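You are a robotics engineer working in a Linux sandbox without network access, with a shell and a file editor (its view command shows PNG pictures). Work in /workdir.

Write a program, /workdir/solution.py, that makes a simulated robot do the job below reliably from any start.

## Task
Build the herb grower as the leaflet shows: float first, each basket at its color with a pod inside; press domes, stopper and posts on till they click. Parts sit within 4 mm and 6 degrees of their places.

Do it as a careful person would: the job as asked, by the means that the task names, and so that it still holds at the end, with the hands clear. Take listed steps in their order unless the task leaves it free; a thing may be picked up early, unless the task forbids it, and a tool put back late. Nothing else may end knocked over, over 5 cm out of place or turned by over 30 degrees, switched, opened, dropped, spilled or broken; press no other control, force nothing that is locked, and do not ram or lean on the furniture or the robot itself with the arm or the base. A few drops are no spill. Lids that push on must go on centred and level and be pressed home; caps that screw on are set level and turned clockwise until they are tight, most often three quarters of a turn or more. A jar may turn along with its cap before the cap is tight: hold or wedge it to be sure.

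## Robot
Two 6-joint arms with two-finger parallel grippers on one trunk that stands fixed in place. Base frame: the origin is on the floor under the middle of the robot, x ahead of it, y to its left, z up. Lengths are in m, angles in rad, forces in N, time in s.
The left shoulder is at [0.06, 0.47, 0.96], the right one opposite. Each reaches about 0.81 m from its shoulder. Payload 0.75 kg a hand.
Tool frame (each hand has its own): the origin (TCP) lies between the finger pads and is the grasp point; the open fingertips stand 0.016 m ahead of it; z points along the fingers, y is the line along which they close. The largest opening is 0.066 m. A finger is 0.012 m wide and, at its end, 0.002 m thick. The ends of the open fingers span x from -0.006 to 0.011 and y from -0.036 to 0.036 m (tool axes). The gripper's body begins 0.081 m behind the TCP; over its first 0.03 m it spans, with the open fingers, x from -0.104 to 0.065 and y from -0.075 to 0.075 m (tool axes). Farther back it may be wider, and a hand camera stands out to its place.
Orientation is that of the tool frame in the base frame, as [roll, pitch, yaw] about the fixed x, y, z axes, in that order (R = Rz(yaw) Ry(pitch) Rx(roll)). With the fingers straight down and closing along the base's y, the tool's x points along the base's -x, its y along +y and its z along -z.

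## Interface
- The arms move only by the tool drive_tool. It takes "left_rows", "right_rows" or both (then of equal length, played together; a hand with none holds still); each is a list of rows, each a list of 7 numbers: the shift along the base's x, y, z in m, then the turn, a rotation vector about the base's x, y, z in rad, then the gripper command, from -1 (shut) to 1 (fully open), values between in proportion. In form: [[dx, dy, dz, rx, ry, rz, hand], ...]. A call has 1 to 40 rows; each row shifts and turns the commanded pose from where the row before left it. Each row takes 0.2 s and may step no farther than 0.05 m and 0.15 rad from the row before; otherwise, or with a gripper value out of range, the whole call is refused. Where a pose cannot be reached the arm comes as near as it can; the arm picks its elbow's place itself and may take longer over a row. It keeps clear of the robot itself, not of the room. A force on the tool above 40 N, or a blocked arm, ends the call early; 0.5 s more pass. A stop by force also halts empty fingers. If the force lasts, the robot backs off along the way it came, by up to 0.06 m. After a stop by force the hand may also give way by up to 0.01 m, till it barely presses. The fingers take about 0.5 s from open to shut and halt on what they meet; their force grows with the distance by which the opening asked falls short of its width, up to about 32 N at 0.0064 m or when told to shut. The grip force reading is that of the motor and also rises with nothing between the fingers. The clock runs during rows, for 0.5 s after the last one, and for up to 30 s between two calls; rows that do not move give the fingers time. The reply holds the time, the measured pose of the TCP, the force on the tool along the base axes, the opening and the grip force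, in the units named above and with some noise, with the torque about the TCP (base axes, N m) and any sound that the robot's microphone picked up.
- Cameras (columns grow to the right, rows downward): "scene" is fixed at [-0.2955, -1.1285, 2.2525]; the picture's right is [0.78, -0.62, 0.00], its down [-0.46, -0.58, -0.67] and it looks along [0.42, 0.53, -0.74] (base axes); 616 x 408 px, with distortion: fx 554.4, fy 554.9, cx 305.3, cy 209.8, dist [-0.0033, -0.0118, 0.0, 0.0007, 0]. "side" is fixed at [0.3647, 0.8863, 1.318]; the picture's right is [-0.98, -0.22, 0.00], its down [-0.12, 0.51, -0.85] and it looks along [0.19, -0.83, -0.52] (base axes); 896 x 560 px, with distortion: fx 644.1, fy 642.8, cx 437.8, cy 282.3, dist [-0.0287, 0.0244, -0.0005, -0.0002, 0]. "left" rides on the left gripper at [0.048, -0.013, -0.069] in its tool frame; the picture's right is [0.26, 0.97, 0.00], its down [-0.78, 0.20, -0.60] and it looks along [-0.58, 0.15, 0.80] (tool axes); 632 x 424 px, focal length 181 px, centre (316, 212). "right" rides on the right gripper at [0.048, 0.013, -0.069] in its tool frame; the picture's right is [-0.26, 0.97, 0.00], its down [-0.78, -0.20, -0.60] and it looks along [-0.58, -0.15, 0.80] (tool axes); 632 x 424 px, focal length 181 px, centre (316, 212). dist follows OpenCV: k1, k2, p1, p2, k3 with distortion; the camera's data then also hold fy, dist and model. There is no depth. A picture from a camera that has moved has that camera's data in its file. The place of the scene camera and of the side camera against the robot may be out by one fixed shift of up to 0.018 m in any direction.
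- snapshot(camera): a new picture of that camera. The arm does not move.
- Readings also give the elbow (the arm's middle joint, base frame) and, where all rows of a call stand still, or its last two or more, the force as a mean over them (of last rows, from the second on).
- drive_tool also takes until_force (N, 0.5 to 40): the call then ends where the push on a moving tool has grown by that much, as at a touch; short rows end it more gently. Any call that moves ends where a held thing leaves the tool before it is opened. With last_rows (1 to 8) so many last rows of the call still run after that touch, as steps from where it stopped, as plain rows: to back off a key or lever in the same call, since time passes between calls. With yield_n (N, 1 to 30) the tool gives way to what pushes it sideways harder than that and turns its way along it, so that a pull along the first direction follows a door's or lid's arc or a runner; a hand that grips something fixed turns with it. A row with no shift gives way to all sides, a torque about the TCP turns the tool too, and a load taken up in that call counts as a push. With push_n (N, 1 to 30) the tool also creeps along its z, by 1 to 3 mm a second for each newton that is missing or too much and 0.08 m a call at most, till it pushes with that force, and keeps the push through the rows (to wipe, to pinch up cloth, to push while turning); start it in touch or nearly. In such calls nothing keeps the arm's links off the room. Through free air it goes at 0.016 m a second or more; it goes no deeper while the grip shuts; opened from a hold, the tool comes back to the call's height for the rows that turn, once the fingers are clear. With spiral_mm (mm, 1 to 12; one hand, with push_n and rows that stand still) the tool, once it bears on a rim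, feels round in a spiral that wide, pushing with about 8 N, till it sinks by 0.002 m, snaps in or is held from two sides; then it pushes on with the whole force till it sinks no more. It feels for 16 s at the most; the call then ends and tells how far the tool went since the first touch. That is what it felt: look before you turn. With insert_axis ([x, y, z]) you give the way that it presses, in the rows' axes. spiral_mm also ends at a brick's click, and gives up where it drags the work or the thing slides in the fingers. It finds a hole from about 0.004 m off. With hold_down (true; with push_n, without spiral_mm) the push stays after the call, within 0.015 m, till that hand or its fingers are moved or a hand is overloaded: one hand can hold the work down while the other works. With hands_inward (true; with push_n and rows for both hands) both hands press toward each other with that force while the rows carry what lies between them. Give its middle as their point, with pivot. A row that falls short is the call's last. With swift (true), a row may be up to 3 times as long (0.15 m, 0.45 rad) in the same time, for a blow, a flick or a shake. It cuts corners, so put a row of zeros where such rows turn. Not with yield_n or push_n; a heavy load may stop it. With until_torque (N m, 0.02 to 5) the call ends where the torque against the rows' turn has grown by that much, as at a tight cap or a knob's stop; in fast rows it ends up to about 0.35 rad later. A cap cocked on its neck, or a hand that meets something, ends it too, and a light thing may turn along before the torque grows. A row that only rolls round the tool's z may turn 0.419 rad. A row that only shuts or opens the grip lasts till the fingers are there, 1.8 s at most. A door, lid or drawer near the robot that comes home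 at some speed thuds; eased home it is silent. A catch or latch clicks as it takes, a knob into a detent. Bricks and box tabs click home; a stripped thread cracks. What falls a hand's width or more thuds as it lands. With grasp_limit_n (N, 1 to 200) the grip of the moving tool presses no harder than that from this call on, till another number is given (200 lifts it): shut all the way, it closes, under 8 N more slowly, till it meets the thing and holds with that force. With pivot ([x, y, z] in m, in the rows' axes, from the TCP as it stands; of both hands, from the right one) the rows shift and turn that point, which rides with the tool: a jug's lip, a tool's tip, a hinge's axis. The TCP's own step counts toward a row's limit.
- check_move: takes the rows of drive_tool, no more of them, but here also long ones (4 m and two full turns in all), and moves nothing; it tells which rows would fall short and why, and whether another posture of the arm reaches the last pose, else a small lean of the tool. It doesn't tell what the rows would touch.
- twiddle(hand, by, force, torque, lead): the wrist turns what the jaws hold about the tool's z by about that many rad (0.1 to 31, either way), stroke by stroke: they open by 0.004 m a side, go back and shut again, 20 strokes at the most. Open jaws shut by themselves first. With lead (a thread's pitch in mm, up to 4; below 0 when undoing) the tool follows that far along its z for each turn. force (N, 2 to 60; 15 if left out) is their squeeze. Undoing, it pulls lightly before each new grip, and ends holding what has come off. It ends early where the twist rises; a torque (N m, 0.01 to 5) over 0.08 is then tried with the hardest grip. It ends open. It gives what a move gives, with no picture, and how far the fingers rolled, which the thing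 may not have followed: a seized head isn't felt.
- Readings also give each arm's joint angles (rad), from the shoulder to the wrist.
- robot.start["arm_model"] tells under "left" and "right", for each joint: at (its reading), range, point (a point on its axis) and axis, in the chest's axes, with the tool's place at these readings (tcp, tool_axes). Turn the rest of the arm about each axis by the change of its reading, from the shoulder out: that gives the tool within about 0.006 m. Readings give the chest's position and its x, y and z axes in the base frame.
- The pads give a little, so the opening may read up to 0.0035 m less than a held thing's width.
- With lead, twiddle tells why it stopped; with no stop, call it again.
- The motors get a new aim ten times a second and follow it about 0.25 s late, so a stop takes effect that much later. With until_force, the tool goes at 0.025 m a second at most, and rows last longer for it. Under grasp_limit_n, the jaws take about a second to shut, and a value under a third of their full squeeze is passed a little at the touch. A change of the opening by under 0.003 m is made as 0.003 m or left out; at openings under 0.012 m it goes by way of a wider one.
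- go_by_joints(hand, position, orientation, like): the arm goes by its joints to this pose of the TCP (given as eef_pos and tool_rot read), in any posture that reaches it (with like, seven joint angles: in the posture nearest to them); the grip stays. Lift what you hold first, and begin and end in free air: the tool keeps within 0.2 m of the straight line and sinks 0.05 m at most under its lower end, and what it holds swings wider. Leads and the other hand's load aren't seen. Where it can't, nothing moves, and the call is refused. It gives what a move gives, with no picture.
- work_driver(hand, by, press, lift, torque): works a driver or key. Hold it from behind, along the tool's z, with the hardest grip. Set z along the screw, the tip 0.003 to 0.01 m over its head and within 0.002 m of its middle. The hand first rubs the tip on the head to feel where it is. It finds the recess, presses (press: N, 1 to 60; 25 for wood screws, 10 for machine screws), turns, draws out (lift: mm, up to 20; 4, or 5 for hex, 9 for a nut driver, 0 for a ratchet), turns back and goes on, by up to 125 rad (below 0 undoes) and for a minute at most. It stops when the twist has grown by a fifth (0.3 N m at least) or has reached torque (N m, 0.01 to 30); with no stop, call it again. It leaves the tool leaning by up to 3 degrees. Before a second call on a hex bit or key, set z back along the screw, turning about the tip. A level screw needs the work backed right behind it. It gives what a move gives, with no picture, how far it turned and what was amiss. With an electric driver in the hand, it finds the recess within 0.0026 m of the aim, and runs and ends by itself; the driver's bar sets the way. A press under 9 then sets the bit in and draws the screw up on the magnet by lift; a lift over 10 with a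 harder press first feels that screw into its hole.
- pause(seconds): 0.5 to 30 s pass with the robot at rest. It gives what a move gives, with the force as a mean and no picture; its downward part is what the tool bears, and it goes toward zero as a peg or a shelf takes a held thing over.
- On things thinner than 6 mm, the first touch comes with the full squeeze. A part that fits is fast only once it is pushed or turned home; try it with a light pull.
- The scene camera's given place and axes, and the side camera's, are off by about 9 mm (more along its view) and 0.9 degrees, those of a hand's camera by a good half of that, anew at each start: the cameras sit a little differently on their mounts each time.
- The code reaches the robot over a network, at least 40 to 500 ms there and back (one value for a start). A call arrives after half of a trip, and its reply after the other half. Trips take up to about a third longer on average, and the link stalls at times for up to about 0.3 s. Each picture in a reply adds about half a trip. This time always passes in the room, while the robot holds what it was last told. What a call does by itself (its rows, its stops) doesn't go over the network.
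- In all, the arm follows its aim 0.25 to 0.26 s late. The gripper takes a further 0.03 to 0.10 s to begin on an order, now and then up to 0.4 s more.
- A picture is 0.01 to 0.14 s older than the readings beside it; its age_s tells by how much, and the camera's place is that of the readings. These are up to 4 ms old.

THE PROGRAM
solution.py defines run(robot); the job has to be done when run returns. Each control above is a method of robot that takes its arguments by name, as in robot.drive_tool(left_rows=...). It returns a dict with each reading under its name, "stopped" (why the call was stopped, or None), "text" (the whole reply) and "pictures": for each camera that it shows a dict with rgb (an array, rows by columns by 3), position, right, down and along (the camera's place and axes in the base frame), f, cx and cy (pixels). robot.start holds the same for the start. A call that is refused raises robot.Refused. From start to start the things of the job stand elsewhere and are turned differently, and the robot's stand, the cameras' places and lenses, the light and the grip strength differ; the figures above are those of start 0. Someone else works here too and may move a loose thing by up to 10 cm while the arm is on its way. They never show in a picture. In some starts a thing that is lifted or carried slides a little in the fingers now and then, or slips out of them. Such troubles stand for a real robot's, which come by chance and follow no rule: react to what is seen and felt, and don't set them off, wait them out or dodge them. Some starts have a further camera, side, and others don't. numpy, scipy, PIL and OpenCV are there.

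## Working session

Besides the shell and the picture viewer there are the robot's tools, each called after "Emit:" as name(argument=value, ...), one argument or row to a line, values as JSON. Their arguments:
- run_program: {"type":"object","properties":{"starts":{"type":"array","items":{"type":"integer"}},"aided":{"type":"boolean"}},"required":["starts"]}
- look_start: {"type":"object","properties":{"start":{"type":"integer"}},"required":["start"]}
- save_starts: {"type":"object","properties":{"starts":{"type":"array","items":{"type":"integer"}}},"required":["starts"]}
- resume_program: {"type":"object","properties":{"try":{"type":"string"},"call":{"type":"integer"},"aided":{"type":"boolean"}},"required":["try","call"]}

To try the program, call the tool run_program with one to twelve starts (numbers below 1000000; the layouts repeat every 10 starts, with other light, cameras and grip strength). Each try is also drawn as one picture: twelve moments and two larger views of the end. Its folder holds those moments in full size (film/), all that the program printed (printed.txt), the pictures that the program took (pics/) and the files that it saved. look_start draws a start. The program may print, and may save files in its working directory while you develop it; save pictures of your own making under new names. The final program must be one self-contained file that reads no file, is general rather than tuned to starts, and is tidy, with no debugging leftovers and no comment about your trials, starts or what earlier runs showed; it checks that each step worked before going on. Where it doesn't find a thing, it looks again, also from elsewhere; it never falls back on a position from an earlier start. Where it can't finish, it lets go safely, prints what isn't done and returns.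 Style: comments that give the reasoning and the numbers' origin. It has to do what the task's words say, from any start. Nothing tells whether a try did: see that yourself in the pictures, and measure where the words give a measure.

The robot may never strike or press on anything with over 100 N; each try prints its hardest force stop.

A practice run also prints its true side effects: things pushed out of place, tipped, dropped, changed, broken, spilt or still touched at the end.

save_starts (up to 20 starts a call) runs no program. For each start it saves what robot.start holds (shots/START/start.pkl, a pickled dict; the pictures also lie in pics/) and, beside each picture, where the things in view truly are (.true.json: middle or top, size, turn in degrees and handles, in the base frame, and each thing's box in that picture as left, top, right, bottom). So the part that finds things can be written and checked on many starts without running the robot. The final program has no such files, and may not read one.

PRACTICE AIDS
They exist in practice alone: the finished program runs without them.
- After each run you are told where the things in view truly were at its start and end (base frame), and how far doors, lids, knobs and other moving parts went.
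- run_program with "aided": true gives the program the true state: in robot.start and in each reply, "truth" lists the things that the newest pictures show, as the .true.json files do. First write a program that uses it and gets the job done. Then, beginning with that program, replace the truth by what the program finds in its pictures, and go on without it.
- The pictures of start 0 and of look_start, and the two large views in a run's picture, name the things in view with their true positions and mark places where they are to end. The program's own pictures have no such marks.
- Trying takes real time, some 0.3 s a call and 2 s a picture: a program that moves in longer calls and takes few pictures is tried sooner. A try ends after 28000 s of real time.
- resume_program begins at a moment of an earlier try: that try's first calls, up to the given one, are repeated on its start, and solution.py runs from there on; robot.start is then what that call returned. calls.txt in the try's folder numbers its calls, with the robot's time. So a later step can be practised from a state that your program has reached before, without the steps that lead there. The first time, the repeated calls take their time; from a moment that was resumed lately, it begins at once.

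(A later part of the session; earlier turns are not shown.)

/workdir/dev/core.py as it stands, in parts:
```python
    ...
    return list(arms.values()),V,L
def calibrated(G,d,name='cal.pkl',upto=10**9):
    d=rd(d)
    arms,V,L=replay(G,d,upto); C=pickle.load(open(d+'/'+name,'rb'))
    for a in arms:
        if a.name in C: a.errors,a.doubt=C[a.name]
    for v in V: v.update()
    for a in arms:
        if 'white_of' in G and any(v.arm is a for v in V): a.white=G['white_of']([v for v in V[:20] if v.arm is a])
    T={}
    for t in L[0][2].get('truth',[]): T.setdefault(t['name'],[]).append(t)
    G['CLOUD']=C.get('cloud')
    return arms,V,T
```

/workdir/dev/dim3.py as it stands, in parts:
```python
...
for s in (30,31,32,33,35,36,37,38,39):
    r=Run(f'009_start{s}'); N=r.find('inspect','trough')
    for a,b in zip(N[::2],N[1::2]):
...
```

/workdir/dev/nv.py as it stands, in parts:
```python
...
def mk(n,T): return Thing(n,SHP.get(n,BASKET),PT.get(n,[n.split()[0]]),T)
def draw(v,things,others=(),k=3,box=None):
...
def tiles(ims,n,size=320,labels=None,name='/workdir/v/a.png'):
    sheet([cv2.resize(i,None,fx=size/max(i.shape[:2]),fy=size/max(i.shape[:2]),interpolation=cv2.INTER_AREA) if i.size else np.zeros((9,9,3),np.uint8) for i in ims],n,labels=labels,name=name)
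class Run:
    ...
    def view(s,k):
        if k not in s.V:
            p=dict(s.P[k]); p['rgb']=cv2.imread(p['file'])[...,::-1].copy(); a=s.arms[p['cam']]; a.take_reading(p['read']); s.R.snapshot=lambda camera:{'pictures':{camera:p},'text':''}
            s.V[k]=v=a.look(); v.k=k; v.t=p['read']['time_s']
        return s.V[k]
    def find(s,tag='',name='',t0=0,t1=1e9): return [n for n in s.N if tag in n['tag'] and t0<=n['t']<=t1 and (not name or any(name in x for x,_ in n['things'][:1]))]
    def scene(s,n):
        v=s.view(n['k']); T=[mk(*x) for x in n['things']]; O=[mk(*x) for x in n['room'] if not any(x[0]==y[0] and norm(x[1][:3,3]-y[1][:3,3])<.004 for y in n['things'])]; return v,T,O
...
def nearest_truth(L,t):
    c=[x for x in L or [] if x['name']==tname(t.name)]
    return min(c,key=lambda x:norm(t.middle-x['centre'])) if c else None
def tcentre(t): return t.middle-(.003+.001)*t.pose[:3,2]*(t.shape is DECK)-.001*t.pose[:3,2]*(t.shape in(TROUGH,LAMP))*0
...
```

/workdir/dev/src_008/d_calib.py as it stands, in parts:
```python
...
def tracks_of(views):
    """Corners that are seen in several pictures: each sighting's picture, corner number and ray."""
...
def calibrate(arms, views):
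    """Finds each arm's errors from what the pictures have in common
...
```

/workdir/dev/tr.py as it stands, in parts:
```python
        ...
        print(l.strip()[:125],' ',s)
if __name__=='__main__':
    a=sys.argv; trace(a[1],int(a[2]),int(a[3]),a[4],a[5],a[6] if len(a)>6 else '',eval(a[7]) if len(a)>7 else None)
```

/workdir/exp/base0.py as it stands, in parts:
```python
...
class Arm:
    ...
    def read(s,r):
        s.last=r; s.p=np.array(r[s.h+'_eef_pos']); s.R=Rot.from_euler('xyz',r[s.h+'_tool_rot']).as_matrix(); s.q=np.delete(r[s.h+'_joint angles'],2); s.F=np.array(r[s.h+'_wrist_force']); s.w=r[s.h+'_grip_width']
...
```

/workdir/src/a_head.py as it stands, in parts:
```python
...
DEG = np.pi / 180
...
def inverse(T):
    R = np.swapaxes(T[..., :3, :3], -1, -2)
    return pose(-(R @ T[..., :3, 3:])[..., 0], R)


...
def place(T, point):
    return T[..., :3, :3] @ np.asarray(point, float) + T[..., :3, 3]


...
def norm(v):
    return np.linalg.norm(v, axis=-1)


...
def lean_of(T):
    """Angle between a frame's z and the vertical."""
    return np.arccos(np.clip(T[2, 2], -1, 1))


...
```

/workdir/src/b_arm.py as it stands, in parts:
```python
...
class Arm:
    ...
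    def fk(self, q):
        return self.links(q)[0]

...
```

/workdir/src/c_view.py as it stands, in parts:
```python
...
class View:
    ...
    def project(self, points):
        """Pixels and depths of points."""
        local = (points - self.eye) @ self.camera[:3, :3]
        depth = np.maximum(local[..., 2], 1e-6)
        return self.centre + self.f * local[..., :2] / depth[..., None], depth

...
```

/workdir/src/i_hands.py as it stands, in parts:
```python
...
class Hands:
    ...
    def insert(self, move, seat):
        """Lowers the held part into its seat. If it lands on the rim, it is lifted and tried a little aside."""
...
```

```bash
cd /workdir && cat > dev/slip.py <<'E'
# true motion of held things in the tool frame vs. what in_hand decided
import sys,re; sys.path.insert(0,'/workdir/dev')
from nv import *
run=sys.argv[1]; cnt={}
for s in sys.argv[2:]:
    r=Run(f'{run}_start{s}'); lines={}
    for l in open(r.d+'/out.txt'):
        if ' in hand ' in l: lines.setdefault(int(l.split()[0]),l.strip())
    ref=None
    for n in r.N:
        if n['tag']=='hover': ref=None
        if n['tag']!='held': continue
        t=mk(*n['things'][0]); tr=nearest_truth(r.P[n['k']]['truth'],t)
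        if not tr or norm(t.middle-tr['centre'])>.04: continue
        a=r.arms[r.P[n['k']]['cam']]; T=a.fk(n['read']+n['errors'][:6])
        true=place(inverse(T),tr['centre']); est=place(inverse(T),t.middle); err=tcentre(t)-tr['centre']
        if ref is None: ref=(true,est,err)
        dt,de=(true-ref[0])*1e3,(est-ref[1])*1e3; l=lines.get(round(n['t']),''); m=re.search(r'in hand [a-z ]+ (\d+) (\S+) (\S+) first (\S+) (\S+)',l)
        c=cnt.setdefault(t.name.split()[-1],[0,0]); c[0]+=1
        dl=lean_of(t.pose)/DEG-tr['tilt']
        if m and m[1]!='0' or norm(dt)>3.5 or norm(dt-de)>3 or abs(dl)>4 and tr['tilt']<30:
            c[1]+=1; print(s,round(n['t']),t.name,'true',dt,'est',de,'lean',round(lean_of(t.pose)/DEG),tr['tilt'],m and m.groups())
print(cnt)
E
python dev/slip.py 009 30 31 32 33 35 36 37 38 39 | cut -c1-150; grep -h "left the tool\|thud" runs/009_*/out.txt | cut -c1-150
```

```text
30 207 float true [-0.7  4.3 -0.5] est [-0.2 -0.2 -0. ] lean 2 2 ('0', '0.82', '0.38', '0.82', '0.38')
30 275 float true [4.4 0.8 1.2] est [2.7 0.4 0.7] lean 1 3 ('0', '0.88', '0.36', '0.88', '0.36')
30 678 deck true [0. 0. 0.] est [0. 0. 0.] lean 3 2 ('14', '0.74', '0.36', '0.61', '0.33')
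30 687 deck true [ 1.9 -0.9 -1. ] est [ 1.1 -0.6 -1.9] lean 4 3 ('8', '0.7', '0.42', '0.49', '0.37')
30 698 deck true [ 2.6 -0.9 -0.5] est [ 0.6 -1.6 -6.7] lean 7 3 ('4', '0.72', '0.58', '0.5', '0.57')
30 704 deck true [ 2.1 -1.  -0.3] est [ 0.7 -1.4 -4.6] lean 4 3 ('10', '0.87', '0.57', '0.62', '0.61')
30 714 deck true [ 2.  -0.7 -0.2] est [ 0.7 -1.1 -4.7] lean 0 0 ('0', '0.76', '0.57', '0.76', '0.57')
30 824 purple basket true [0. 0. 0.] est [0. 0. 0.] lean 21 0 ('4', '0.78', '0.61', '0.7', '0.52')
30 832 purple basket true [-2.4  2.5 -1.7] est [0.9 0.8 0.6] lean 1 21 ('0', '0.72', '0.73', '0.72', '0.73')
30 884 purple basket true [1.4 3.5 4.7] est [-0.   0.3  0.2] lean 1 1 ('0', '0.85', '0.83', '0.85', '0.83')
30 952 red basket true [0. 0. 0.] est [0. 0. 0.] lean 36 0 ('13', '0.72', '0.77', '0.68', '0.62')
30 969 red basket true [-3.6  3.7 -4.2] est [0.5 0.5 0.9] lean 2 37 ('0', '0.7', '0.74', '0.7', '0.74')
30 1028 red basket true [-4.4  3.2  1.8] est [-0.3 -0.  -0.4] lean 0 0 ('0', '0.75', '0.7', '0.75', '0.7')
30 1092 green basket true [0. 0. 0.] est [0. 0. 0.] lean 10 0 ('16', '0.8', '0.62', '0.7', '0.53')
30 1110 green basket true [-1.8  4.6 -3. ] est [-0.3  1.4 -0.7] lean 2 10 ('0', '0.72', '0.59', '0.72', '0.59')
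30 1164 green basket true [-4.9  4.8  1.2] est [ 0.2  0.5 -0.4] lean 1 0 ('0', '0.88', '0.6', '0.88', '0.6')
30 1293 yellow basket true [ 3.1  4.2 -7.1] est [ 0.3  0.2 -0. ] lean 1 2 ('0', '0.81', '0.63', '0.81', '0.63')
30 1343 yellow basket true [ 2.8 -1.5  2. ] est [ 2.1 -0.3 -0.8] lean 2 4 ('0', '0.87', '0.72', '0.87', '0.72')
30 1403 pod true [0. 0. 0.] est [0. 0. 0.] lean 8 1 ('0', '0.61', '0.5', '0.61', '0.5')
30 1412 pod true [ 5.9  6.7 -0.3] est [-0.1 -0.3 -0.7] lean 1 8 ('0', '0.63', '0.36', '0.63', '0.36')
30 1514 pod true [0. 0. 0.] est [0. 0. 0.] lean 2 7 ('0', '0.7', '0.62', '0.7', '0.62')
30 1525 pod true [10.9  2.5 -0.4] est [-0.4  0.1 -0.8] lean 1 5 ('0', '0.67', '0.47', '0.67', '0.47')
30 1628 pod true [0. 0. 0.] est [0. 0. 0.] lean 10 0 ('0', '0.63', '0.45', '0.63', '0.45')
30 1634 pod true [-0.8  4.8 -1.4] est [ 0.4 -0.4 -0.2] lean 0 10 ('0', '0.68', '0.36', '0.68', '0.36')
30 1696 pod true [ 5.3 -0.5  2.2] est [ 0.   0.4 -0.1] lean 0 1 ('0', '0.88', '0.61', '0.88', '0.61')
30 1758 pod true [0. 0. 0.] est [0. 0. 0.] lean 152 9 ('5', '0.68', '0.63', '0.51', '0.61')
30 1773 pod true [-0.1 -0.4 -0.1] est [-0.  -0.3 -0.2] lean 150 9 ('0', '0.66', '0.61', '0.66', '0.61')
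31 215 float true [5.3 1.3 0.1] est [-0.7  0.2 -0.2] lean 0 2 ('0', '0.69', '0.22', '0.69', '0.22')
31 403 purple basket true [5.8 3.3 0.1] est [ 0.7 -0.1  0.2] lean 2 1 ('0', '0.79', '0.67', '0.79', '0.67')
31 496 purple basket true [-1.9 -5.1 -2. ] est [-0.2 -0.3  1. ] lean 0 1 ('0', '0.8', '0.64', '0.8', '0.64')
31 576 red basket true [ 4.6 -1.1  1. ] est [ 0.3  0.7 -0.6] lean 2 2 ('0', '0.74', '0.56', '0.74', '0.56')
31 666 green basket true [ 5.4  2.2 -1. ] est [ 0.4 -0.5 -0.3] lean 1 1 ('0', '0.81', '0.7', '0.81', '0.7')
31 787 yellow basket true [ 3.7 -1.8  1.8] est [-12.1   0.5   2.8] lean 22 0 ('18', '0.72', '0.46', '0.62', '0.3')
31 800 yellow basket true [ 1.9 -3.3 -0.4] est [-12.3   1.    1.6] lean 1 20 ('0', '0.71', '0.7', '0.71', '0.7')
31 811 yellow basket true [ 1.2 -3.5 -0.3] est [-12.7   0.5   2.5] lean 2 19 ('0', '0.75', '0.46', '0.75', '0.46')
31 826 yellow basket true [-0.  -2.8 -1.2] est [-12.9   0.6   1.3] lean 3 15 ('0', '0.64', '0.59', '0.64', '0.59')
31 840 yellow basket true [-0.7 -2.9 -2. ] est [-10.2   1.8   4.5] lean 7 15 ('0', '0.7', '0.49', '0.7', '0.49')
31 900 pod true [5.  3.7 0.7] est [-0.   0.5  0.8] lean 1 1 ('0', '0.83', '0.45', '0.83', '0.45')
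32 261 float true [-4.8 -1.9  3. ] est [0.2 0.1 0.6] lean 1 0 ('0', '0.91', '0.69', '0.91', '0.69')
32 325 deck true [0.4 7.7 1.5] est [0.2 0.1 0. ] lean 1 1 ('0', '0.94', '0.68', '0.94', '0.68')
32 334 deck true [-0.7  7.5  1. ] est [-0.1  0.  -0. ] lean 0 0 ('0', '0.94', '0.71', '0.94', '0.71')
32 400 red basket true [ 4.7  1.8 -0.6] est [-0.3 -0.5  0.5] lean 1 1 ('0', '0.84', '0.71', '0.84', '0.71')
32 466 green basket true [ 1.9  4.4 -6.5] est [ 0.6  0.1 -1.5] lean 2 1 ('0', '0.8', '0.76', '0.8', '0.76')
32 478 green basket true [ 1.8  4.8 -7.3] est [ 0.8 -0.  -0.5] lean 1 2 ('0', '0.84', '0.73', '0.84', '0.73')
32 527 green basket true [0. 0. 0.] est [0. 0. 0.] lean 5 0 ('0', '0.54', '0.25', '0.54', '0.25')
32 535 green basket true [-0.2  8.9  0.5] est [-1.   0.4 -0.5] lean 1 5 ('0', '0.62', '0.18', '0.62', '0.18')
32 1237 green basket true [  2.4  -0.4 -14.3] est [ 16.9  -0.3 -10.3] lean 43 18 ('5', '0.66', '0.33', '0.55', '0.27')
33 228 deck true [0. 0. 0.] est [0. 0. 0.] lean 0 0 ('7', '0.95', '0.35', '0.39', '0.34')
33 244 deck true [-5.9  2.3  1.3] est [ 0.1  0.2 -0. ] lean 0 0 ('0', '0.94', '0.28', '0.94', '0.28')
33 255 deck true [-5.7  1.7  0.8] est [-0.3  0.6 -0.1] lean 1 1 ('1', '0.9', '0.33', '0.72', '0.33')
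33 260 deck true [-5.5  1.9 -0.1] est [-0.2 -0.1 -0.5] lean 2 1 ('0', '0.94', '0.29', '0.94', '0.29')
33 272 deck true [-5.1  2.2 -4.3] est [ 0.3  0.3 -0.1] lean 4 7 ('0', '0.53', '0.29', '0.53', '0.29')
33 286 deck true [-5.5  2.1 -5.4] est [-1.  -0.  -3.8] lean 1 7 ('0', '0.52', '0.19', '0.52', '0.19')
33 297 deck true [-6.8  2.9 -8.8] est [-1.3 -0.3 -6.5] lean 2 7 ('0', '0.53', '0.19', '0.53', '0.19')
33 308 deck true [-6.9  2.5 -9.3] est [-1.2 -0.4 -7. ] lean 1 7 ('0', '0.56', '0.22', '0.56', '0.22')
33 317 deck true [-6.3  2.6 -9.4] est [-0.7 -0.5 -1.8] lean 3 6 ('15', '0.53', '0.32', '0.57', '0.17')
33 331 deck true [ -6.    2.1 -10.5] est [-1.1 -0.4 -5.9] lean 1 7 ('0', '0.53', '0.2', '0.53', '0.2')
33 341 deck true [ -6.1   2.9 -11.1] est [ -1.1  -0.8 -10.7] lean 2 7 ('0', '0.56', '0.29', '0.56', '0.29')
33 352 deck true [ -6.3   2.4 -12.4] est [ -1.1  -0.9 -12.2] lean 1 7 ('0', '0.56', '0.24', '0.56', '0.24')
33 364 deck true [ -6.6   2.6 -11.8] est [-0.4 -0.6 -7.1] lean 1 7 ('14', '0.54', '0.24', '0.56', '0.14')
33 375 deck true [-6.7  1.8 -9.4] est [-1.3 -0.4 -8.6] lean 2 1 ('0', '0.81', '0.19', '0.81', '0.19')
33 387 deck true [ -6.8   2.4 -11.8] est [-0.3 -0.5 -5.8] lean 6 5 ('17', '0.62', '0.35', '0.54', '0.19')
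33 403 deck true [ -0.9   0.3 -12.4] est [-1.  -0.5 -7.7] lean 16 16 ('0', '0.74', '0.39', '0.74', '0.39')
33 468 deck true [-6.   2.4  0.7] est [0.4 0.3 0.2] lean 0 0 ('0', '0.94', '0.32', '0.94', '0.32')
33 548 deck true [-5.   2.3  0.9] est [ 0.  -0.6 -0.4] lean 0 0 ('0', '0.95', '0.29', '0.95', '0.29')
33 627 deck true [-6.1  2.2  0.2] est [-0.  -0.1 -0. ] lean 0 1 ('0', '0.89', '0.33', '0.89', '0.33')
33 638 deck true [-5.3  2.   0.6] est [ 0.2  0.  -0.3] lean 0 0 ('0', '0.92', '0.31', '0.92', '0.31')
33 986 green basket true [ 2.3 -1.2 -2. ] est [ 0.5 -0.1  0.4] lean 2 1 ('0', '0.85', '0.49', '0.85', '0.49')
33 1052 yellow basket true [0. 0. 0.] est [0. 0. 0.] lean 10 0 ('1', '0.76', '0.65', '0.61', '0.56')
33 1064 yellow basket true [-1.7  3.2 -0.9] est [-2.5  0.6 -0.5] lean 5 11 ('0', '0.63', '0.73', '0.63', '0.73')
33 1224 pod true [-0.4 -5.9 -3.2] est [-0.1 -0.1 -0.5] lean 0 0 ('0', '0.72', '0.72', '0.72', '0.72')
33 1330 pod true [-0.4 -5.  -3. ] est [-0.1 -0.3 -0.4] lean 0 0 ('0', '0.81', '0.63', '0.81', '0.63')
35 334 deck true [-1.4  4.9  0.3] est [-0.2  0.  -0.2] lean 0 1 ('0', '0.9', '0.38', '0.9', '0.38')
35 346 deck true [-0.7  4.6 -0.1] est [ 0.2 -0.  -0.2] lean 0 0 ('0', '0.85', '0.33', '0.85', '0.33')
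35 391 purple basket true [0. 0. 0.] est [0. 0. 0.] lean 24 0 ('4', '0.74', '0.71', '0.67', '0.57')
35 398 purple basket true [ 1.6 -0.6  0.6] est [-0.1 -0.7  0.7] lean 1 24 ('0', '0.69', '0.8', '0.69', '0.8')
35 450 purple basket true [-1.4 -0.3 -2.3] est [-4.5  0.1  5.7] lean 2 0 ('7', '0.71', '0.66', '0.56', '0.66')
35 515 red basket true [ 0.1 -0.5 -0.2] est [-7.9 -0.3 -7.3] lean 21 1 ('4', '0.77', '0.79', '0.64', '0.67')
35 629 green basket true [0. 0. 0.] est [0. 0. 0.] lean 4 0 ('0', '0.89', '0.59', '0.89', '0.59')
35 685 green basket true [ 1.9  0.5 -2.9] est [ 0.2 -0.4  0.2] lean 1 1 ('0', '0.9', '0.59', '0.9', '0.59')
35 816 yellow basket true [ 1.1 -2.8 -1.3] est [-0.2 -0.   0.1] lean 0 1 ('0', '0.86', '0.53', '0.86', '0.53')
35 870 pod true [0. 0. 0.] est [0. 0. 0.] lean 1 0 ('14', '0.88', '0.6', '0.75', '0.47')
35 1125 pod true [0. 0. 0.] est [0. 0. 0.] lean 7 1 ('0', '0.74', '0.62', '0.74', '0.62')
35 1131 pod true [ 0.3 -0.4 -0.2] est [-0.  -0.3 -0.6] lean 0 7 ('0', '0.77', '0.5', '0.77', '0.5')
35 1281 pod true [-0.4 -0.3 -0.1] est [-1.   0.8  1.9] lean 0 1 ('7', '0.82', '0.61', '0.77', '0.48')
35 1348 dome true [-0.3  0.9 -3.7] est [-0.5 -0.5  0.1] lean 2 1 ('0', '0.69', '0.39', '0.69', '0.39')
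35 1636 dome true [0. 0. 0.] est [0. 0. 0.] lean 6 0 ('0', '0.67', '0.46', '0.67', '0.46')
35 2158 lamp bar true [-5.5 -1.8  1.6] est [-0.8 -0.4 -0.5] lean 0 1 ('0', '0.92', '0.25', '0.92', '0.25')
35 2169 lamp bar true [-6.  -2.   1.4] est [-1.  -0.1  0.4] lean 2 2 ('9', '0.9', '0.31', '0.42', '0.29')
35 2182 lamp bar true [-5.3 -1.5  1. ] est [-1.4  0.1  0.3] lean 2 2 ('9', '0.9', '0.25', '0.32', '0.22')
35 2195 lamp bar true [-5.5 -1.7  0. ] est [-2.   0.5  1. ] lean 2 2 ('7', '0.9', '0.21', '0.36', '0.24')
35 2207 lamp bar true [-6.1 -1.9  0.3] est [-2.3  0.4  0.4] lean 5 5 ('11', '0.88', '0.29', '0.28', '0.22')
35 2220 lamp bar true [ 0.5  0.  -0. ] est [-2.7  0.8 -0.4] lean 6 6 ('0', '0.9', '0.32', '0.9', '0.32')
35 2333 lamp bar true [-5.6 -1.2  0.1] est [-0.3 -0.2  0. ] lean 0 1 ('0', '0.9', '0.31', '0.9', '0.31')
35 2344 lamp bar true [-5.7 -2.1  0.1] est [-1.   0.1  0.1] lean 2 2 ('9', '0.9', '0.33', '0.36', '0.31')
35 2357 lamp bar true [-5.5 -1.7  0.4] est [-1.2  0.1  0.1] lean 1 1 ('0', '0.9', '0.25', '0.9', '0.25')
35 2371 lamp bar true [-6.  -1.4 -0.9] est [-1.5  0.3  0.2] lean 2 2 ('9', '0.9', '0.19', '0.5', '0.24')
35 2386 lamp bar true [-5.6 -1.7 -1.1] est [-2.3  0.4  0.2] lean 1 1 ('9', '0.9', '0.2', '0.22', '0.22')
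35 2400 lamp bar true [-5.1 -1.3 -0.6] est [-2.6  0.4  0.8] lean 2 1 ('9', '0.89', '0.33', '0.29', '0.25')
35 2413 lamp bar true [-4.5 -1.6 -1.2] est [-2.5  0.4  0.7] lean 2 1 ('9', '0.84', '0.4', '0.26', '0.4')
35 2425 lamp bar true [ 1.  -0.4 -1.8] est [-3.2  0.2 -0.4] lean 7 8 ('0', '0.91', '0.3', '0.91', '0.3')
35 2469 lamp bar true [0. 0. 0.] est [0. 0. 0.] lean 0 0 ('16', '0.9', '0.33', '0.26', '0.3')
35 2481 lamp bar true [-5.8 -1.6  0.7] est [-0.2 -0.4 -0.4] lean 0 1 ('0', '0.91', '0.25', '0.91', '0.25')
35 2489 lamp bar true [-6.  -1.2  0.3] est [-0.4  0.  -0.4] lean 6 5 ('11', '0.9', '0.25', '0.3', '0.24')
35 2501 lamp bar true [-4.8 -1.8  0.1] est [-1.5  0.1  0.4] lean 2 3 ('7', '0.89', '0.4', '0.48', '0.4')
35 2513 lamp bar true [-5.9 -1.6 -0.6] est [-1.9  0.3  0.4] lean 2 2 ('9', '0.88', '0.24', '0.5', '0.24')
35 2526 lamp bar true [-5.3 -2.4 -0.7] est [-2.6 -0.9 -3.6] lean 7 1 ('2', '0.81', '0.32', '0.22', '0.26')
35 2538 lamp bar true [-5. -1.  0.] est [-2.7 -0.5 -2.4] lean 2 6 ('0', '0.83', '0.38', '0.83', '0.38')
35 2549 lamp bar true [-5.3 -1.7 -0.4] est [-4.  -1.3 -4.9] lean 4 7 ('0', '0.76', '0.39', '0.76', '0.39')
35 2560 lamp bar true [-5.6 -1.1  0.1] est [-5.2 -1.5  4.9] lean 10 7 ('12', '0.71', '0.42', '0.29', '0.32')
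35 2574 lamp bar true [-0.7  0.  -0.7] est [-6.1 -1.2  3.6] lean 12 1 ('0', '0.7', '0.33', '0.7', '0.33')
36 217 float true [ 1.5  6.  -0.1] est [ 0.7  0.9 -1. ] lean 1 0 ('0', '0.76', '0.29', '0.76', '0.29')
36 276 deck true [-11.9  12.3   0.7] est [ 0.1  0.1 -0.4] lean 0 1 ('0', '0.94', '0.35', '0.94', '0.35')
36 291 deck true [-12.5  11.5  -0. ] est [ 0.1 -0.1 -0.8] lean 2 2 ('0', '0.95', '0.38', '0.95', '0.38')
36 368 deck true [-11.   11.5   1.2] est [-0.4  0.4 -0. ] lean 0 1 ('0', '0.94', '0.33', '0.94', '0.33')
36 445 deck true [-11.9  11.4   0.1] est [0.1 0.2 0.1] lean 1 0 ('0', '0.95', '0.28', '0.95', '0.28')
36 517 deck true [-11.2  10.8   0.9] est [-0.4  0.3  0.3] lean 0 1 ('0', '0.89', '0.38', '0.89', '0.38')
36 593 deck true [-12.7  13.2   0.4] est [-0.1  0.1 -0.3] lean 0 1 ('0', '0.94', '0.34', '0.94', '0.34')
36 670 deck true [-12.1  10.8   0.3] est [0.  0.2 0.1] lean 1 1 ('0', '0.94', '0.33', '0.94', '0.33')
37 186 float true [0. 0. 0.] est [0. 0. 0.] lean 90 90 ('4', '0.87', '0.79', '0.77', '0.69')
37 202 float true [-2.8 -1.7  0.3] est [-0.   0.5 -0.3] lean 90 89 ('0', '0.86', '0.75', '0.86', '0.75')
37 244 float true [0. 0. 0.] est [0. 0. 0.] lean 108 99 ('2', '0.62', '0.29', '0.52', '0.14')
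37 258 float true [-3.8  0.  -0. ] est [-0.4  0.3 -0.1] lean 0 9 ('0', '0.58', '0.29', '0.58', '0.29')
37 301 float true [-1.4  1.1  3.6] est [ 0.7 -0.1  0.4] lean 0 0 ('0', '0.86', '0.3', '0.86', '0.3')
37 373 deck true [0.7 0.2 5.9] est [-0.4 -0.4  4.6] lean 8 8 ('0', '0.94', '0.29', '0.94', '0.29')
37 560 purple basket true [ 2.5 -2.4 -0. ] est [ 0.9 -0.  -0.2] lean 1 1 ('0', '0.84', '0.62', '0.84', '0.62')
37 693 red basket true [ 1.9 -3.2  6.1] est [ 0.3 -1.2  0.6] lean 3 3 ('0', '0.66', '0.61', '0.66', '0.61')
37 888 green basket true [0. 0. 0.] est [0. 0. 0.] lean 5 0 ('0', '0.76', '0.61', '0.76', '0.61')
37 1034 yellow basket true [ 1.  -3.5  1.5] est [-1.4  0.7 -0.7] lean 75 77 ('0', '0.91', '0.83', '0.91', '0.83')
37 1100 yellow basket true [0.8 2.1 3.4] est [ 1.4 -0.2  1.9] lean 5 4 ('0', '0.91', '0.48', '0.91', '0.48')
37 1206 pod true [0. 0. 0.] est [0. 0. 0.] lean 2 1 ('7', '0.82', '0.68', '0.66', '0.61')
37 1219 pod true [2.2 0.5 0.4] est [-0.9 -0.2 -1. ] lean 2 3 ('0', '0.8', '0.7', '0.8', '0.7')
37 1342 pod true [0. 0. 0.] est [0. 0. 0.] lean 3 2 ('7', '0.82', '0.69', '0.54', '0.67')
37 1352 pod true [2.4 0.1 0.6] est [-0.7  0.1 -0.2] lean 1 2 ('0', '0.74', '0.72', '0.74', '0.72')
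37 1465 pod true [0. 0. 0.] est [0. 0. 0.] lean 1 1 ('7', '0.85', '0.71', '0.72', '0.58')
37 1660 pod true [ 0.9 -2.9 -0.4] est [ 0.4  0.2 -0.3] lean 0 0 ('0', '0.77', '0.49', '0.77', '0.49')
37 1733 dome true [0. 0. 0.] est [0. 0. 0.] lean 16 20 ('0', '0.58', '0.77', '0.58', '0.77')
37 1745 dome true [-3.2 -0.8 -0.7] est [-0.3  0.1 -1. ] lean 3 4 ('0', '0.65', '0.39', '0.65', '0.39')
37 1821 dome true [ 0.7 -2.3 -0.1] est [-0.4  0.7 -0.6] lean 2 1 ('0', '0.63', '0.47', '0.63', '0.47')
37 1863 dome true [0. 0. 0.] est [0. 0. 0.] lean 4 0 ('0', '0.61', '0.49', '0.61', '0.49')
37 2053 dome true [ 1.  -2.1  0.2] est [2.  0.2 1.8] lean 7 1 ('4', '0.71', '0.19', '0.68', '0.12')
38 161 float true [0. 0. 0.] est [0. 0. 0.] lean 0 0 ('1', '0.45', '0.14', '0.0', '0.0')
38 176 float true [ 0.1 -0.5  0.2] est [ 0.4 -0.1  0.1] lean 0 0 ('1', '0.41', '0.14', '0.0', '0.0')
38 711 yellow basket true [ 2.1 -1.8  1. ] est [ 0.5  0.3 -0.4] lean 2 3 ('0', '0.86', '0.74', '0.86', '0.74')
38 1511 dome true [ 2.   0.4 -0.9] est [-0.4 -0.3  0.3] lean 2 7 ('0', '0.73', '0.26', '0.73', '0.26')
38 1645 dome true [-0.1 -0.4 -0.8] est [1.2 0.1 3. ] lean 6 1 ('9', '0.77', '0.14', '0.76', '0.04')
38 2615 lamp bar true [ 0.1 -0.3 -0. ] est [-8.2  7.  -0.3] lean 2 2 ('0', '0.71', '0.2', '0.71', '0.2')
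38 2628 lamp bar true [ 1.6 -0.4 -2.3] est [ 1.5 -0.9  3.8] lean 3 18 ('0', '0.67', '0.12', '0.67', '0.12')
{'float': [26, 12], 'deck': [87, 37], 'basket': [111, 42], 'pod': [76, 22], 'dome': [45, 9], 'bar': [40, 26]}
733    ! 345 stopped in row 3 (left hand): the held thing left the tool; the commanded pose is now the measured one
```

```bash
cd /workdir && cat > /tmp/a.py <<'E'
import sys; sys.path.insert(0,'/workdir/dev')
from nv import *
ims=[];lab=[]
for s,t in ((30,824),(30,952),(31,787),(35,391),(35,515),(30,1403),(30,1628),(35,1125)):
    r=Run(f'009_start{s}'); n=r.find('held',t0=t-.6,t1=t+.6)[0]
    v,T,O=r.scene(n); th=T[0]
    h=[x for x in r.find('hover',t1=t)][-1]; hv,HT,HO=r.scene(h)
    uv=v.project(place(v.tool,[0,0,.02]))[0].astype(int); k=4
    im=draw(v,T,O,k=k)[(uv[1]-65)*k:(uv[1]+85)*k,(uv[0]-75)*k:(uv[0]+75)*k]
    ims+=[draw(hv,HT,HO,k=k,box=25),im]; lab+=[f'{s} hover lean {lean_of(HT[0].pose)/DEG:.0f}',f'{s} {t} {v.arm.name}']
tiles(ims,4,440,lab)
E
python /tmp/a.py
```

```text
(no output)
```

View /workdir/v/a.png

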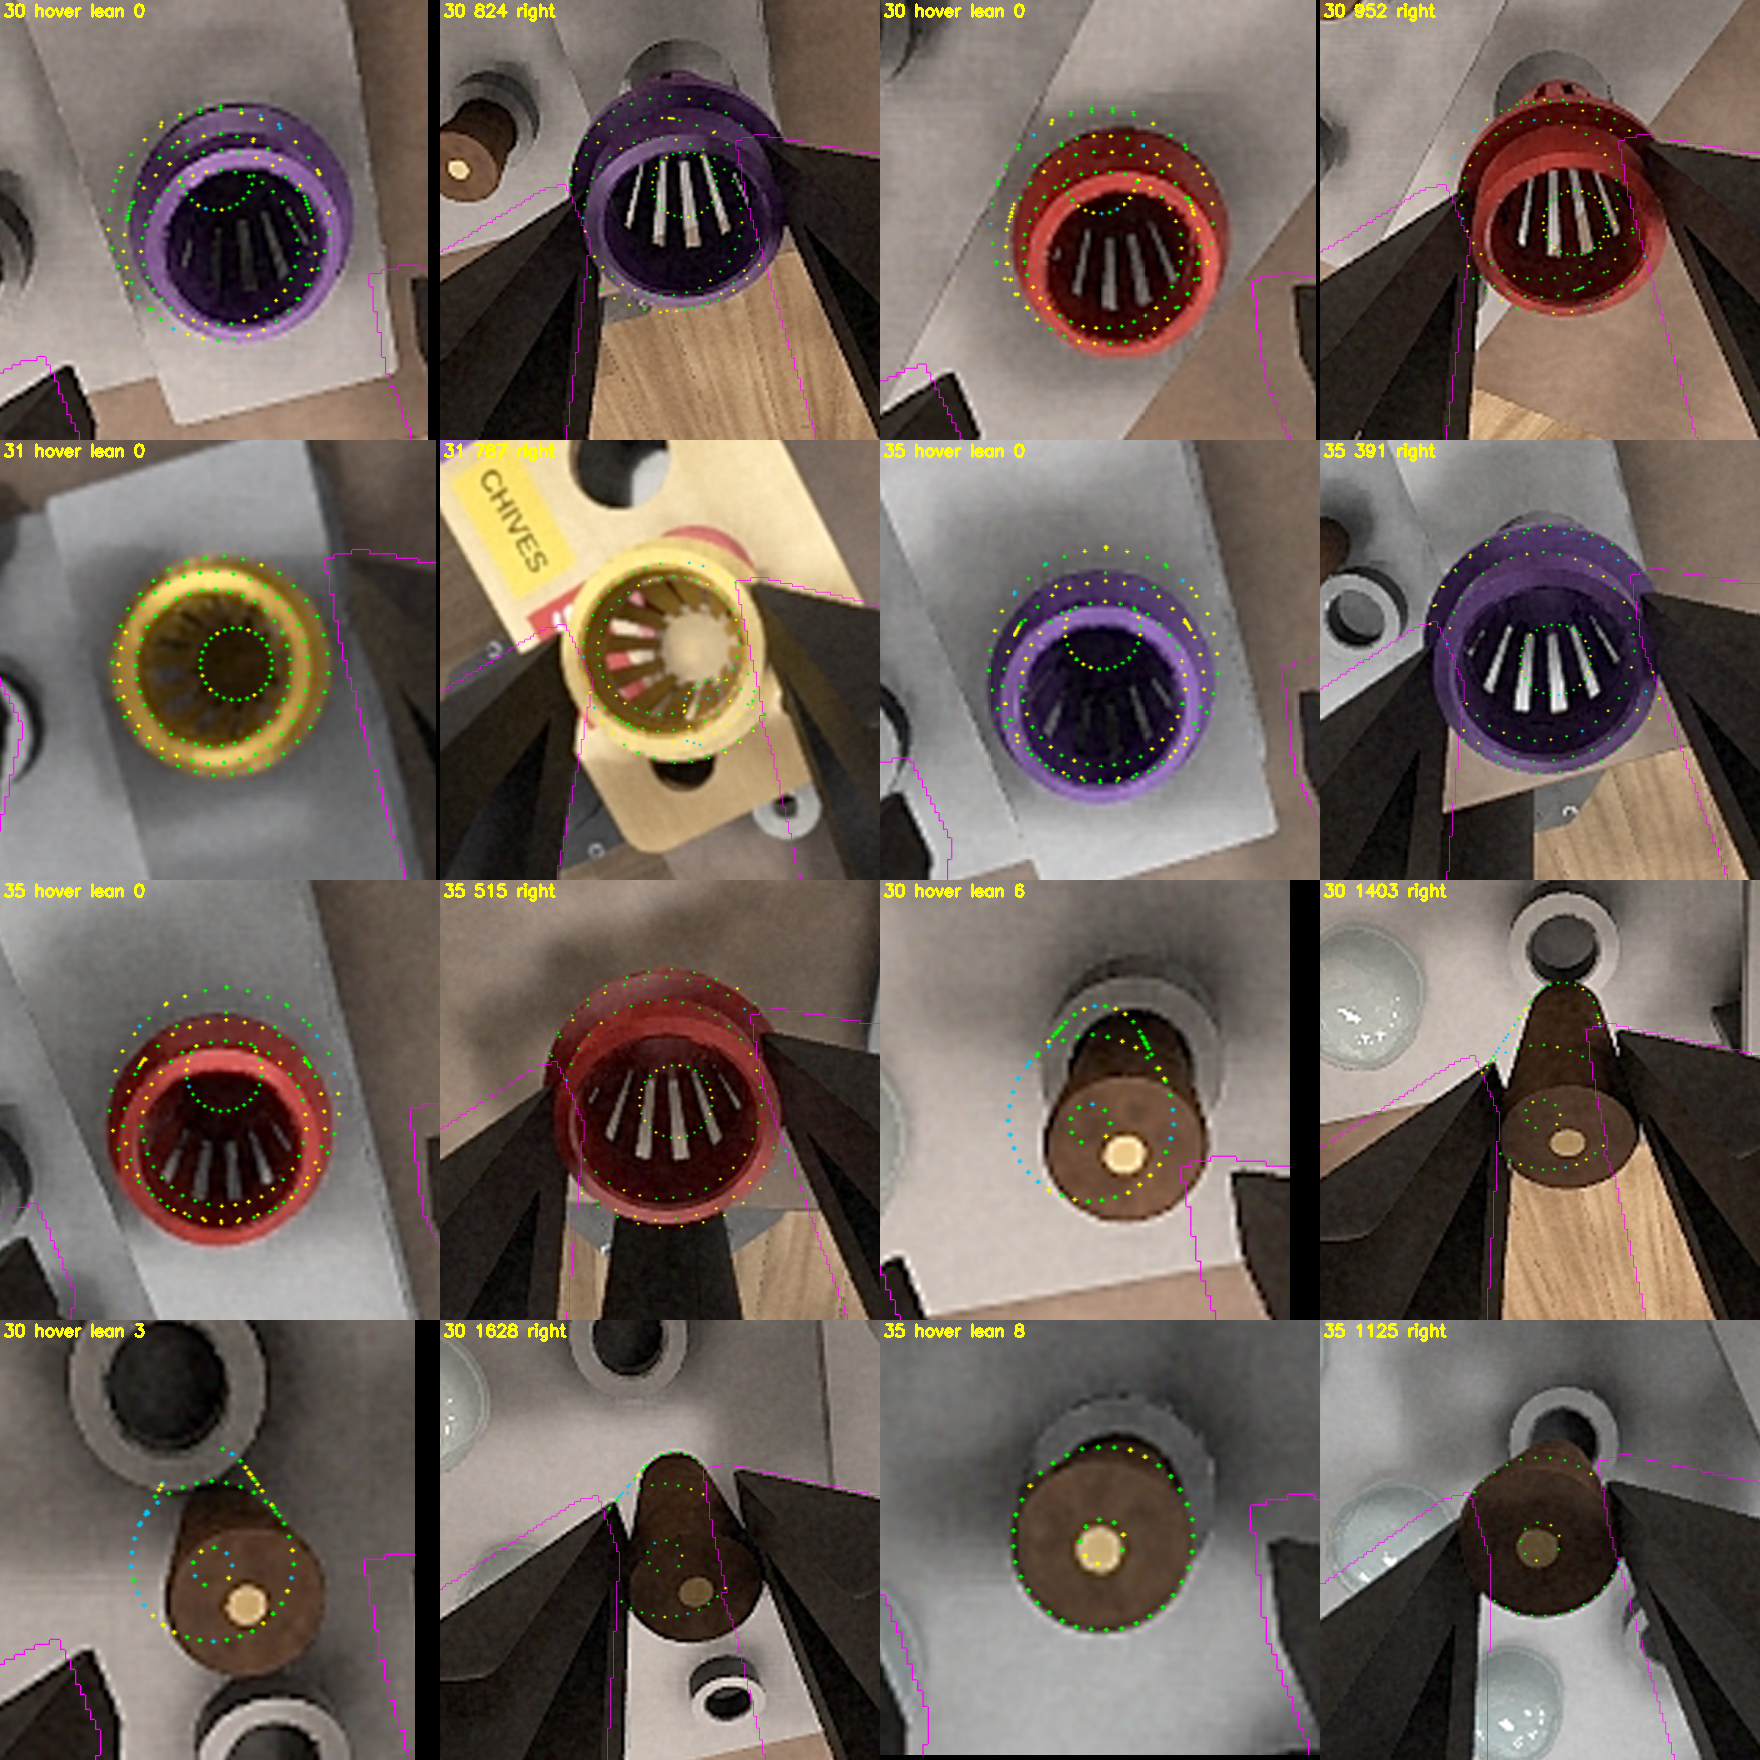

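```bash
cd /workdir && awk '$1>=735 && $1<=825' runs/009_start30/out.txt | grep -E "locate|confirm purple|in hand" | cut -c1-140; cat > /tmp/a.py <<'E'
import sys; sys.path.insert(0,'/workdir/dev')
from nv import *
for s in range(30,40):
    r=Run(f'009_start{s}'); l=[x for x in open(r.d+'/out.txt') if 'calibrated' in x]
    txt=open(r.d+'/out.txt').read(); i=txt.index('calibrated'); blk=txt[i:txt.index('locate',i)]
    v=np.array([float(x) for x in re.findall(r'-?\d+\.\d*',blk)][:30]).reshape(2,15)
    print(s,'L',v[0,6:12],'R',v[1,6:12],'replay ok',[np.allclose(r.arms[h].errors*1000,v[k],atol=.06) for k,h in enumerate(('left','right'))])
E
python /tmp/a.py
```

```text
745 locate purple basket 0.66 0.69 lean 1.19 [ 458.9 -327.5  780.7] [-1.5  0.7  1.5]
756 confirm purple basket 0.65 0.6 [ 0.9 -0.7 -0. ] [0.  0.  0.7]
775 locate purple basket 0.73 0.69 lean 1.87 [ 467.5 -329.   779.2] [ 7.6 -0.7 -1.4]
784 confirm purple basket 0.56 0.57 [-1.8  0.   0.1] [ 0.   0.  -0.3]
801 locate purple basket 0.69 0.69 lean 4.07 [ 460.3 -326.8  779.5] [-5.5  2.1  0.2]
808 confirm purple basket 0.71 0.65 [-0.5 -0.8 -0. ] [ 0.   0.  -0.7]
824 in hand purple basket 4 0.78 0.61 first 0.7 0.52 [0.2 0.  0.5] [ -1.7 -20.9  -0.5] w 34.3
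30 L [-1.3  2.8 -7.8  3.3 -0.5 -1.3] R [ -0.9  -1.1  -4.2 -11.3   0.3  -0.1] replay ok [True, True]
31 L [-1.7  3.   5.1  8.7 -7.2 -0.8] R [-0.6  4.1 -1.8 -0.2 -9.7 -0.8] replay ok [True, True]
32 L [-4.1  2.6 -0.1  7.1 -8.9 -0.9] R [-3.5  0.3 -1.   8.5 -1.2  0.1] replay ok [True, True]
33 L [-2.9  1.4 -3.1 -1.8 -5.3 -0.7] R [-5.  -1.   6.8 -5.5 -2.   0.6] replay ok [True, True]
34 L [-3.9  5.3  9.5 -8.1 -1.3 -0.9] R [ 3.   7.1  0.  -7.2 -1.6 -0.8] replay ok [False, False]
35 L [-7.8 -0.6  7.7 -9.7 12.7 -0.8] R [-3.3 -6.   6.9 -5.3  1.2  1.2] replay ok [True, True]
36 L [  4.1  -1.    0.8   3.9 -10.4  -0.9] R [-2.7 -1.2  1.1 -0.7 -4.   0.5] replay ok [True, True]
37 L [-9.5  0.9 11.2 -0.6  0.6 -0.5] R [-2.6 -0.9 -7.5  2.2  2.4  1.6] replay ok [True, True]
38 L [-8.1  2.2  3.4 -4.1  4.1  0.2] R [ 0.9  2.7  1.4 -4.2 12.7 -0.6] replay ok [True, True]
39 L [-1.3 -0.8 -0.1 -7.4  4.7 -0.2] R [-1.3 -0.8  1.8 -4.2  4.6  0.4] replay ok [True, True]
```

```bash
cd /workdir && cat > dev/cal2.py <<'E'
# offline calibration check: residuals and finger mask misfit
import sys; sys.path.insert(0,'/workdir/dev')
from nv import *
def survey(r):
    n=r.find('stock'); k=n[0]['k'] if n else 19
    for a in r.arms.values(): a.errors=np.zeros(15); a.camera_shifts=[]
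    r.V={}; return [r.view(i) for i in range(min(k,19)+1)]
def tipshift(views):
    g=np.percentile([cv2.cvtColor(v.rgb,cv2.COLOR_RGB2GRAY) for v in views],70,axis=0); dark=np.float32(g<45); v=views[0]; out=[]
    for side in(1,-1):
        uv=v.project(place(v.tool,[.001,side*v.opening/2,.016]))[0].round().astype(int); m=np.float32(v.clear==0)[uv[1]-25:uv[1]+25,uv[0]-25:uv[0]+25]
        e=cv2.matchTemplate(dark[uv[1]-40:uv[1]+40,uv[0]-40:uv[0]+40],m,cv2.TM_SQDIFF); j=np.unravel_index(e.argmin(),e.shape); out+=[j[1]-15,j[0]-15]
    return np.array(out)
if __name__=='__main__':
  for d in sys.argv[1:]:
    r=Run(d); V=survey(r); arms=list(r.arms.values()); pic,cor,rays=tracks_of(V)
    pl,res=calibrate(arms,V)
    for a in arms:
        mine=[v for v in V if v.arm is a]
        print(d,a.name[0],len(mine),'sight',np.isin(pic,[v.k for v in mine]).sum(),'res',round(res,2),'tips',tipshift(mine),'mount',a.errors[6:9]*1e3,'sd',np.sqrt((a.doubt**2).sum(1))[[3,4,5,6,7,8]]*1e3)
E
(python dev/cal2.py 009_start3{0,1,2,3,4} > /tmp/o1 &  python dev/cal2.py 009_start3{5,6,7,8,9} > /tmp/o2; wait; cat /tmp/o1 /tmp/o2)
```

```text
009_start30 l 10 sight 777 res 0.16 tips [ 3  3 -4  2] mount [-1.3  2.8 -7.8] sd [0.7 3.1 8.8 0.5 0.6 0.9]
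009_start30 r 10 sight 167 res 0.16 tips [10  3  6  3] mount [-0.9 -1.1 -4.2] sd [ 3.3  7.9 10.2  2.3  2.9  3.2]
009_start31 l 10 sight 607 res 0.14 tips [ 3  2 -2  0] mount [-1.7  3.   5.1] sd [1.1 3.6 9.  0.6 0.6 1. ]
009_start31 r 10 sight 461 res 0.14 tips [ 6  3 -1  3] mount [-0.6  4.1 -1.8] sd [1.4 5.  9.  1.2 0.9 1.4]
009_start32 l 10 sight 583 res 0.15 tips [ 3  2 -2  1] mount [-4.1  2.6 -0.1] sd [1.5 4.9 8.9 0.6 0.6 1. ]
009_start32 r 10 sight 493 res 0.15 tips [ 4  5 -2  5] mount [-3.5  0.3 -1. ] sd [0.9 3.2 9.  1.3 1.6 1.8]
009_start33 l 10 sight 587 res 0.14 tips [ 4  2 -2  1] mount [-2.9  1.4 -3.1] sd [0.8 4.1 9.  0.7 0.8 1.4]
009_start33 r 10 sight 731 res 0.14 tips [ 6  2 -2  5] mount [-5.  -1.   6.8] sd [1.1 3.9 9.  0.8 0.7 2. ]
009_start34 l 10 sight 679 res 0.14 tips [ 4  1 -3 -1] mount [-3.9  5.3  9.5] sd [0.8 3.3 8.9 0.7 0.6 1.1]
009_start34 r 10 sight 337 res 0.14 tips [ 3  2 -2  3] mount [3.  7.1 0. ] sd [1.8 5.  9.4 1.3 1.1 2.2]
009_start35 l 10 sight 446 res 0.14 tips [ 4  0 -2 -1] mount [-7.8 -0.6  7.7] sd [1.2 3.8 8.9 0.6 0.6 1.2]
009_start35 r 10 sight 350 res 0.14 tips [ 5  9 -2  9] mount [-3.3 -6.   6.9] sd [1.  4.7 9.1 1.  1.5 2.3]
009_start36 l 10 sight 592 res 0.14 tips [ 4  3 -2  1] mount [ 4.1 -1.   0.8] sd [0.8 4.  8.9 0.7 0.8 1.3]
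009_start36 r 10 sight 300 res 0.14 tips [ 2  7 -3  7] mount [-2.7 -1.2  1.1] sd [1.9 6.5 9.5 2.  2.1 2.6]
009_start37 l 10 sight 859 res 0.13 tips [ 4  1 -2 -1] mount [-9.5  0.9 11.2] sd [0.7 3.1 8.8 0.7 0.7 1.1]
009_start37 r 10 sight 504 res 0.13 tips [ 3  3 -3  4] mount [-2.6 -0.9 -7.5] sd [1.2 3.9 9.  0.8 0.8 2. ]
009_start38 l 10 sight 380 res 0.13 tips [ 2 -1 -2 -4] mount [-8.1  2.2  3.4] sd [0.9 4.4 9.1 1.3 1.2 1.7]
009_start38 r 10 sight 406 res 0.13 tips [ 2  2 -3  3] mount [0.9 2.7 1.4] sd [2.1 5.2 9.3 1.3 1.2 2.7]
009_start39 l 10 sight 1157 res 0.15 tips [ 4  2 -3  0] mount [-1.3 -0.8 -0.1] sd [0.6 2.4 8.8 0.4 0.5 0.8]
009_start39 r 10 sight 476 res 0.15 tips [ 3 -1  0 -1] mount [-1.3 -0.8  1.8] sd [1.1 3.7 9.1 1.  1.2 2.3]
```

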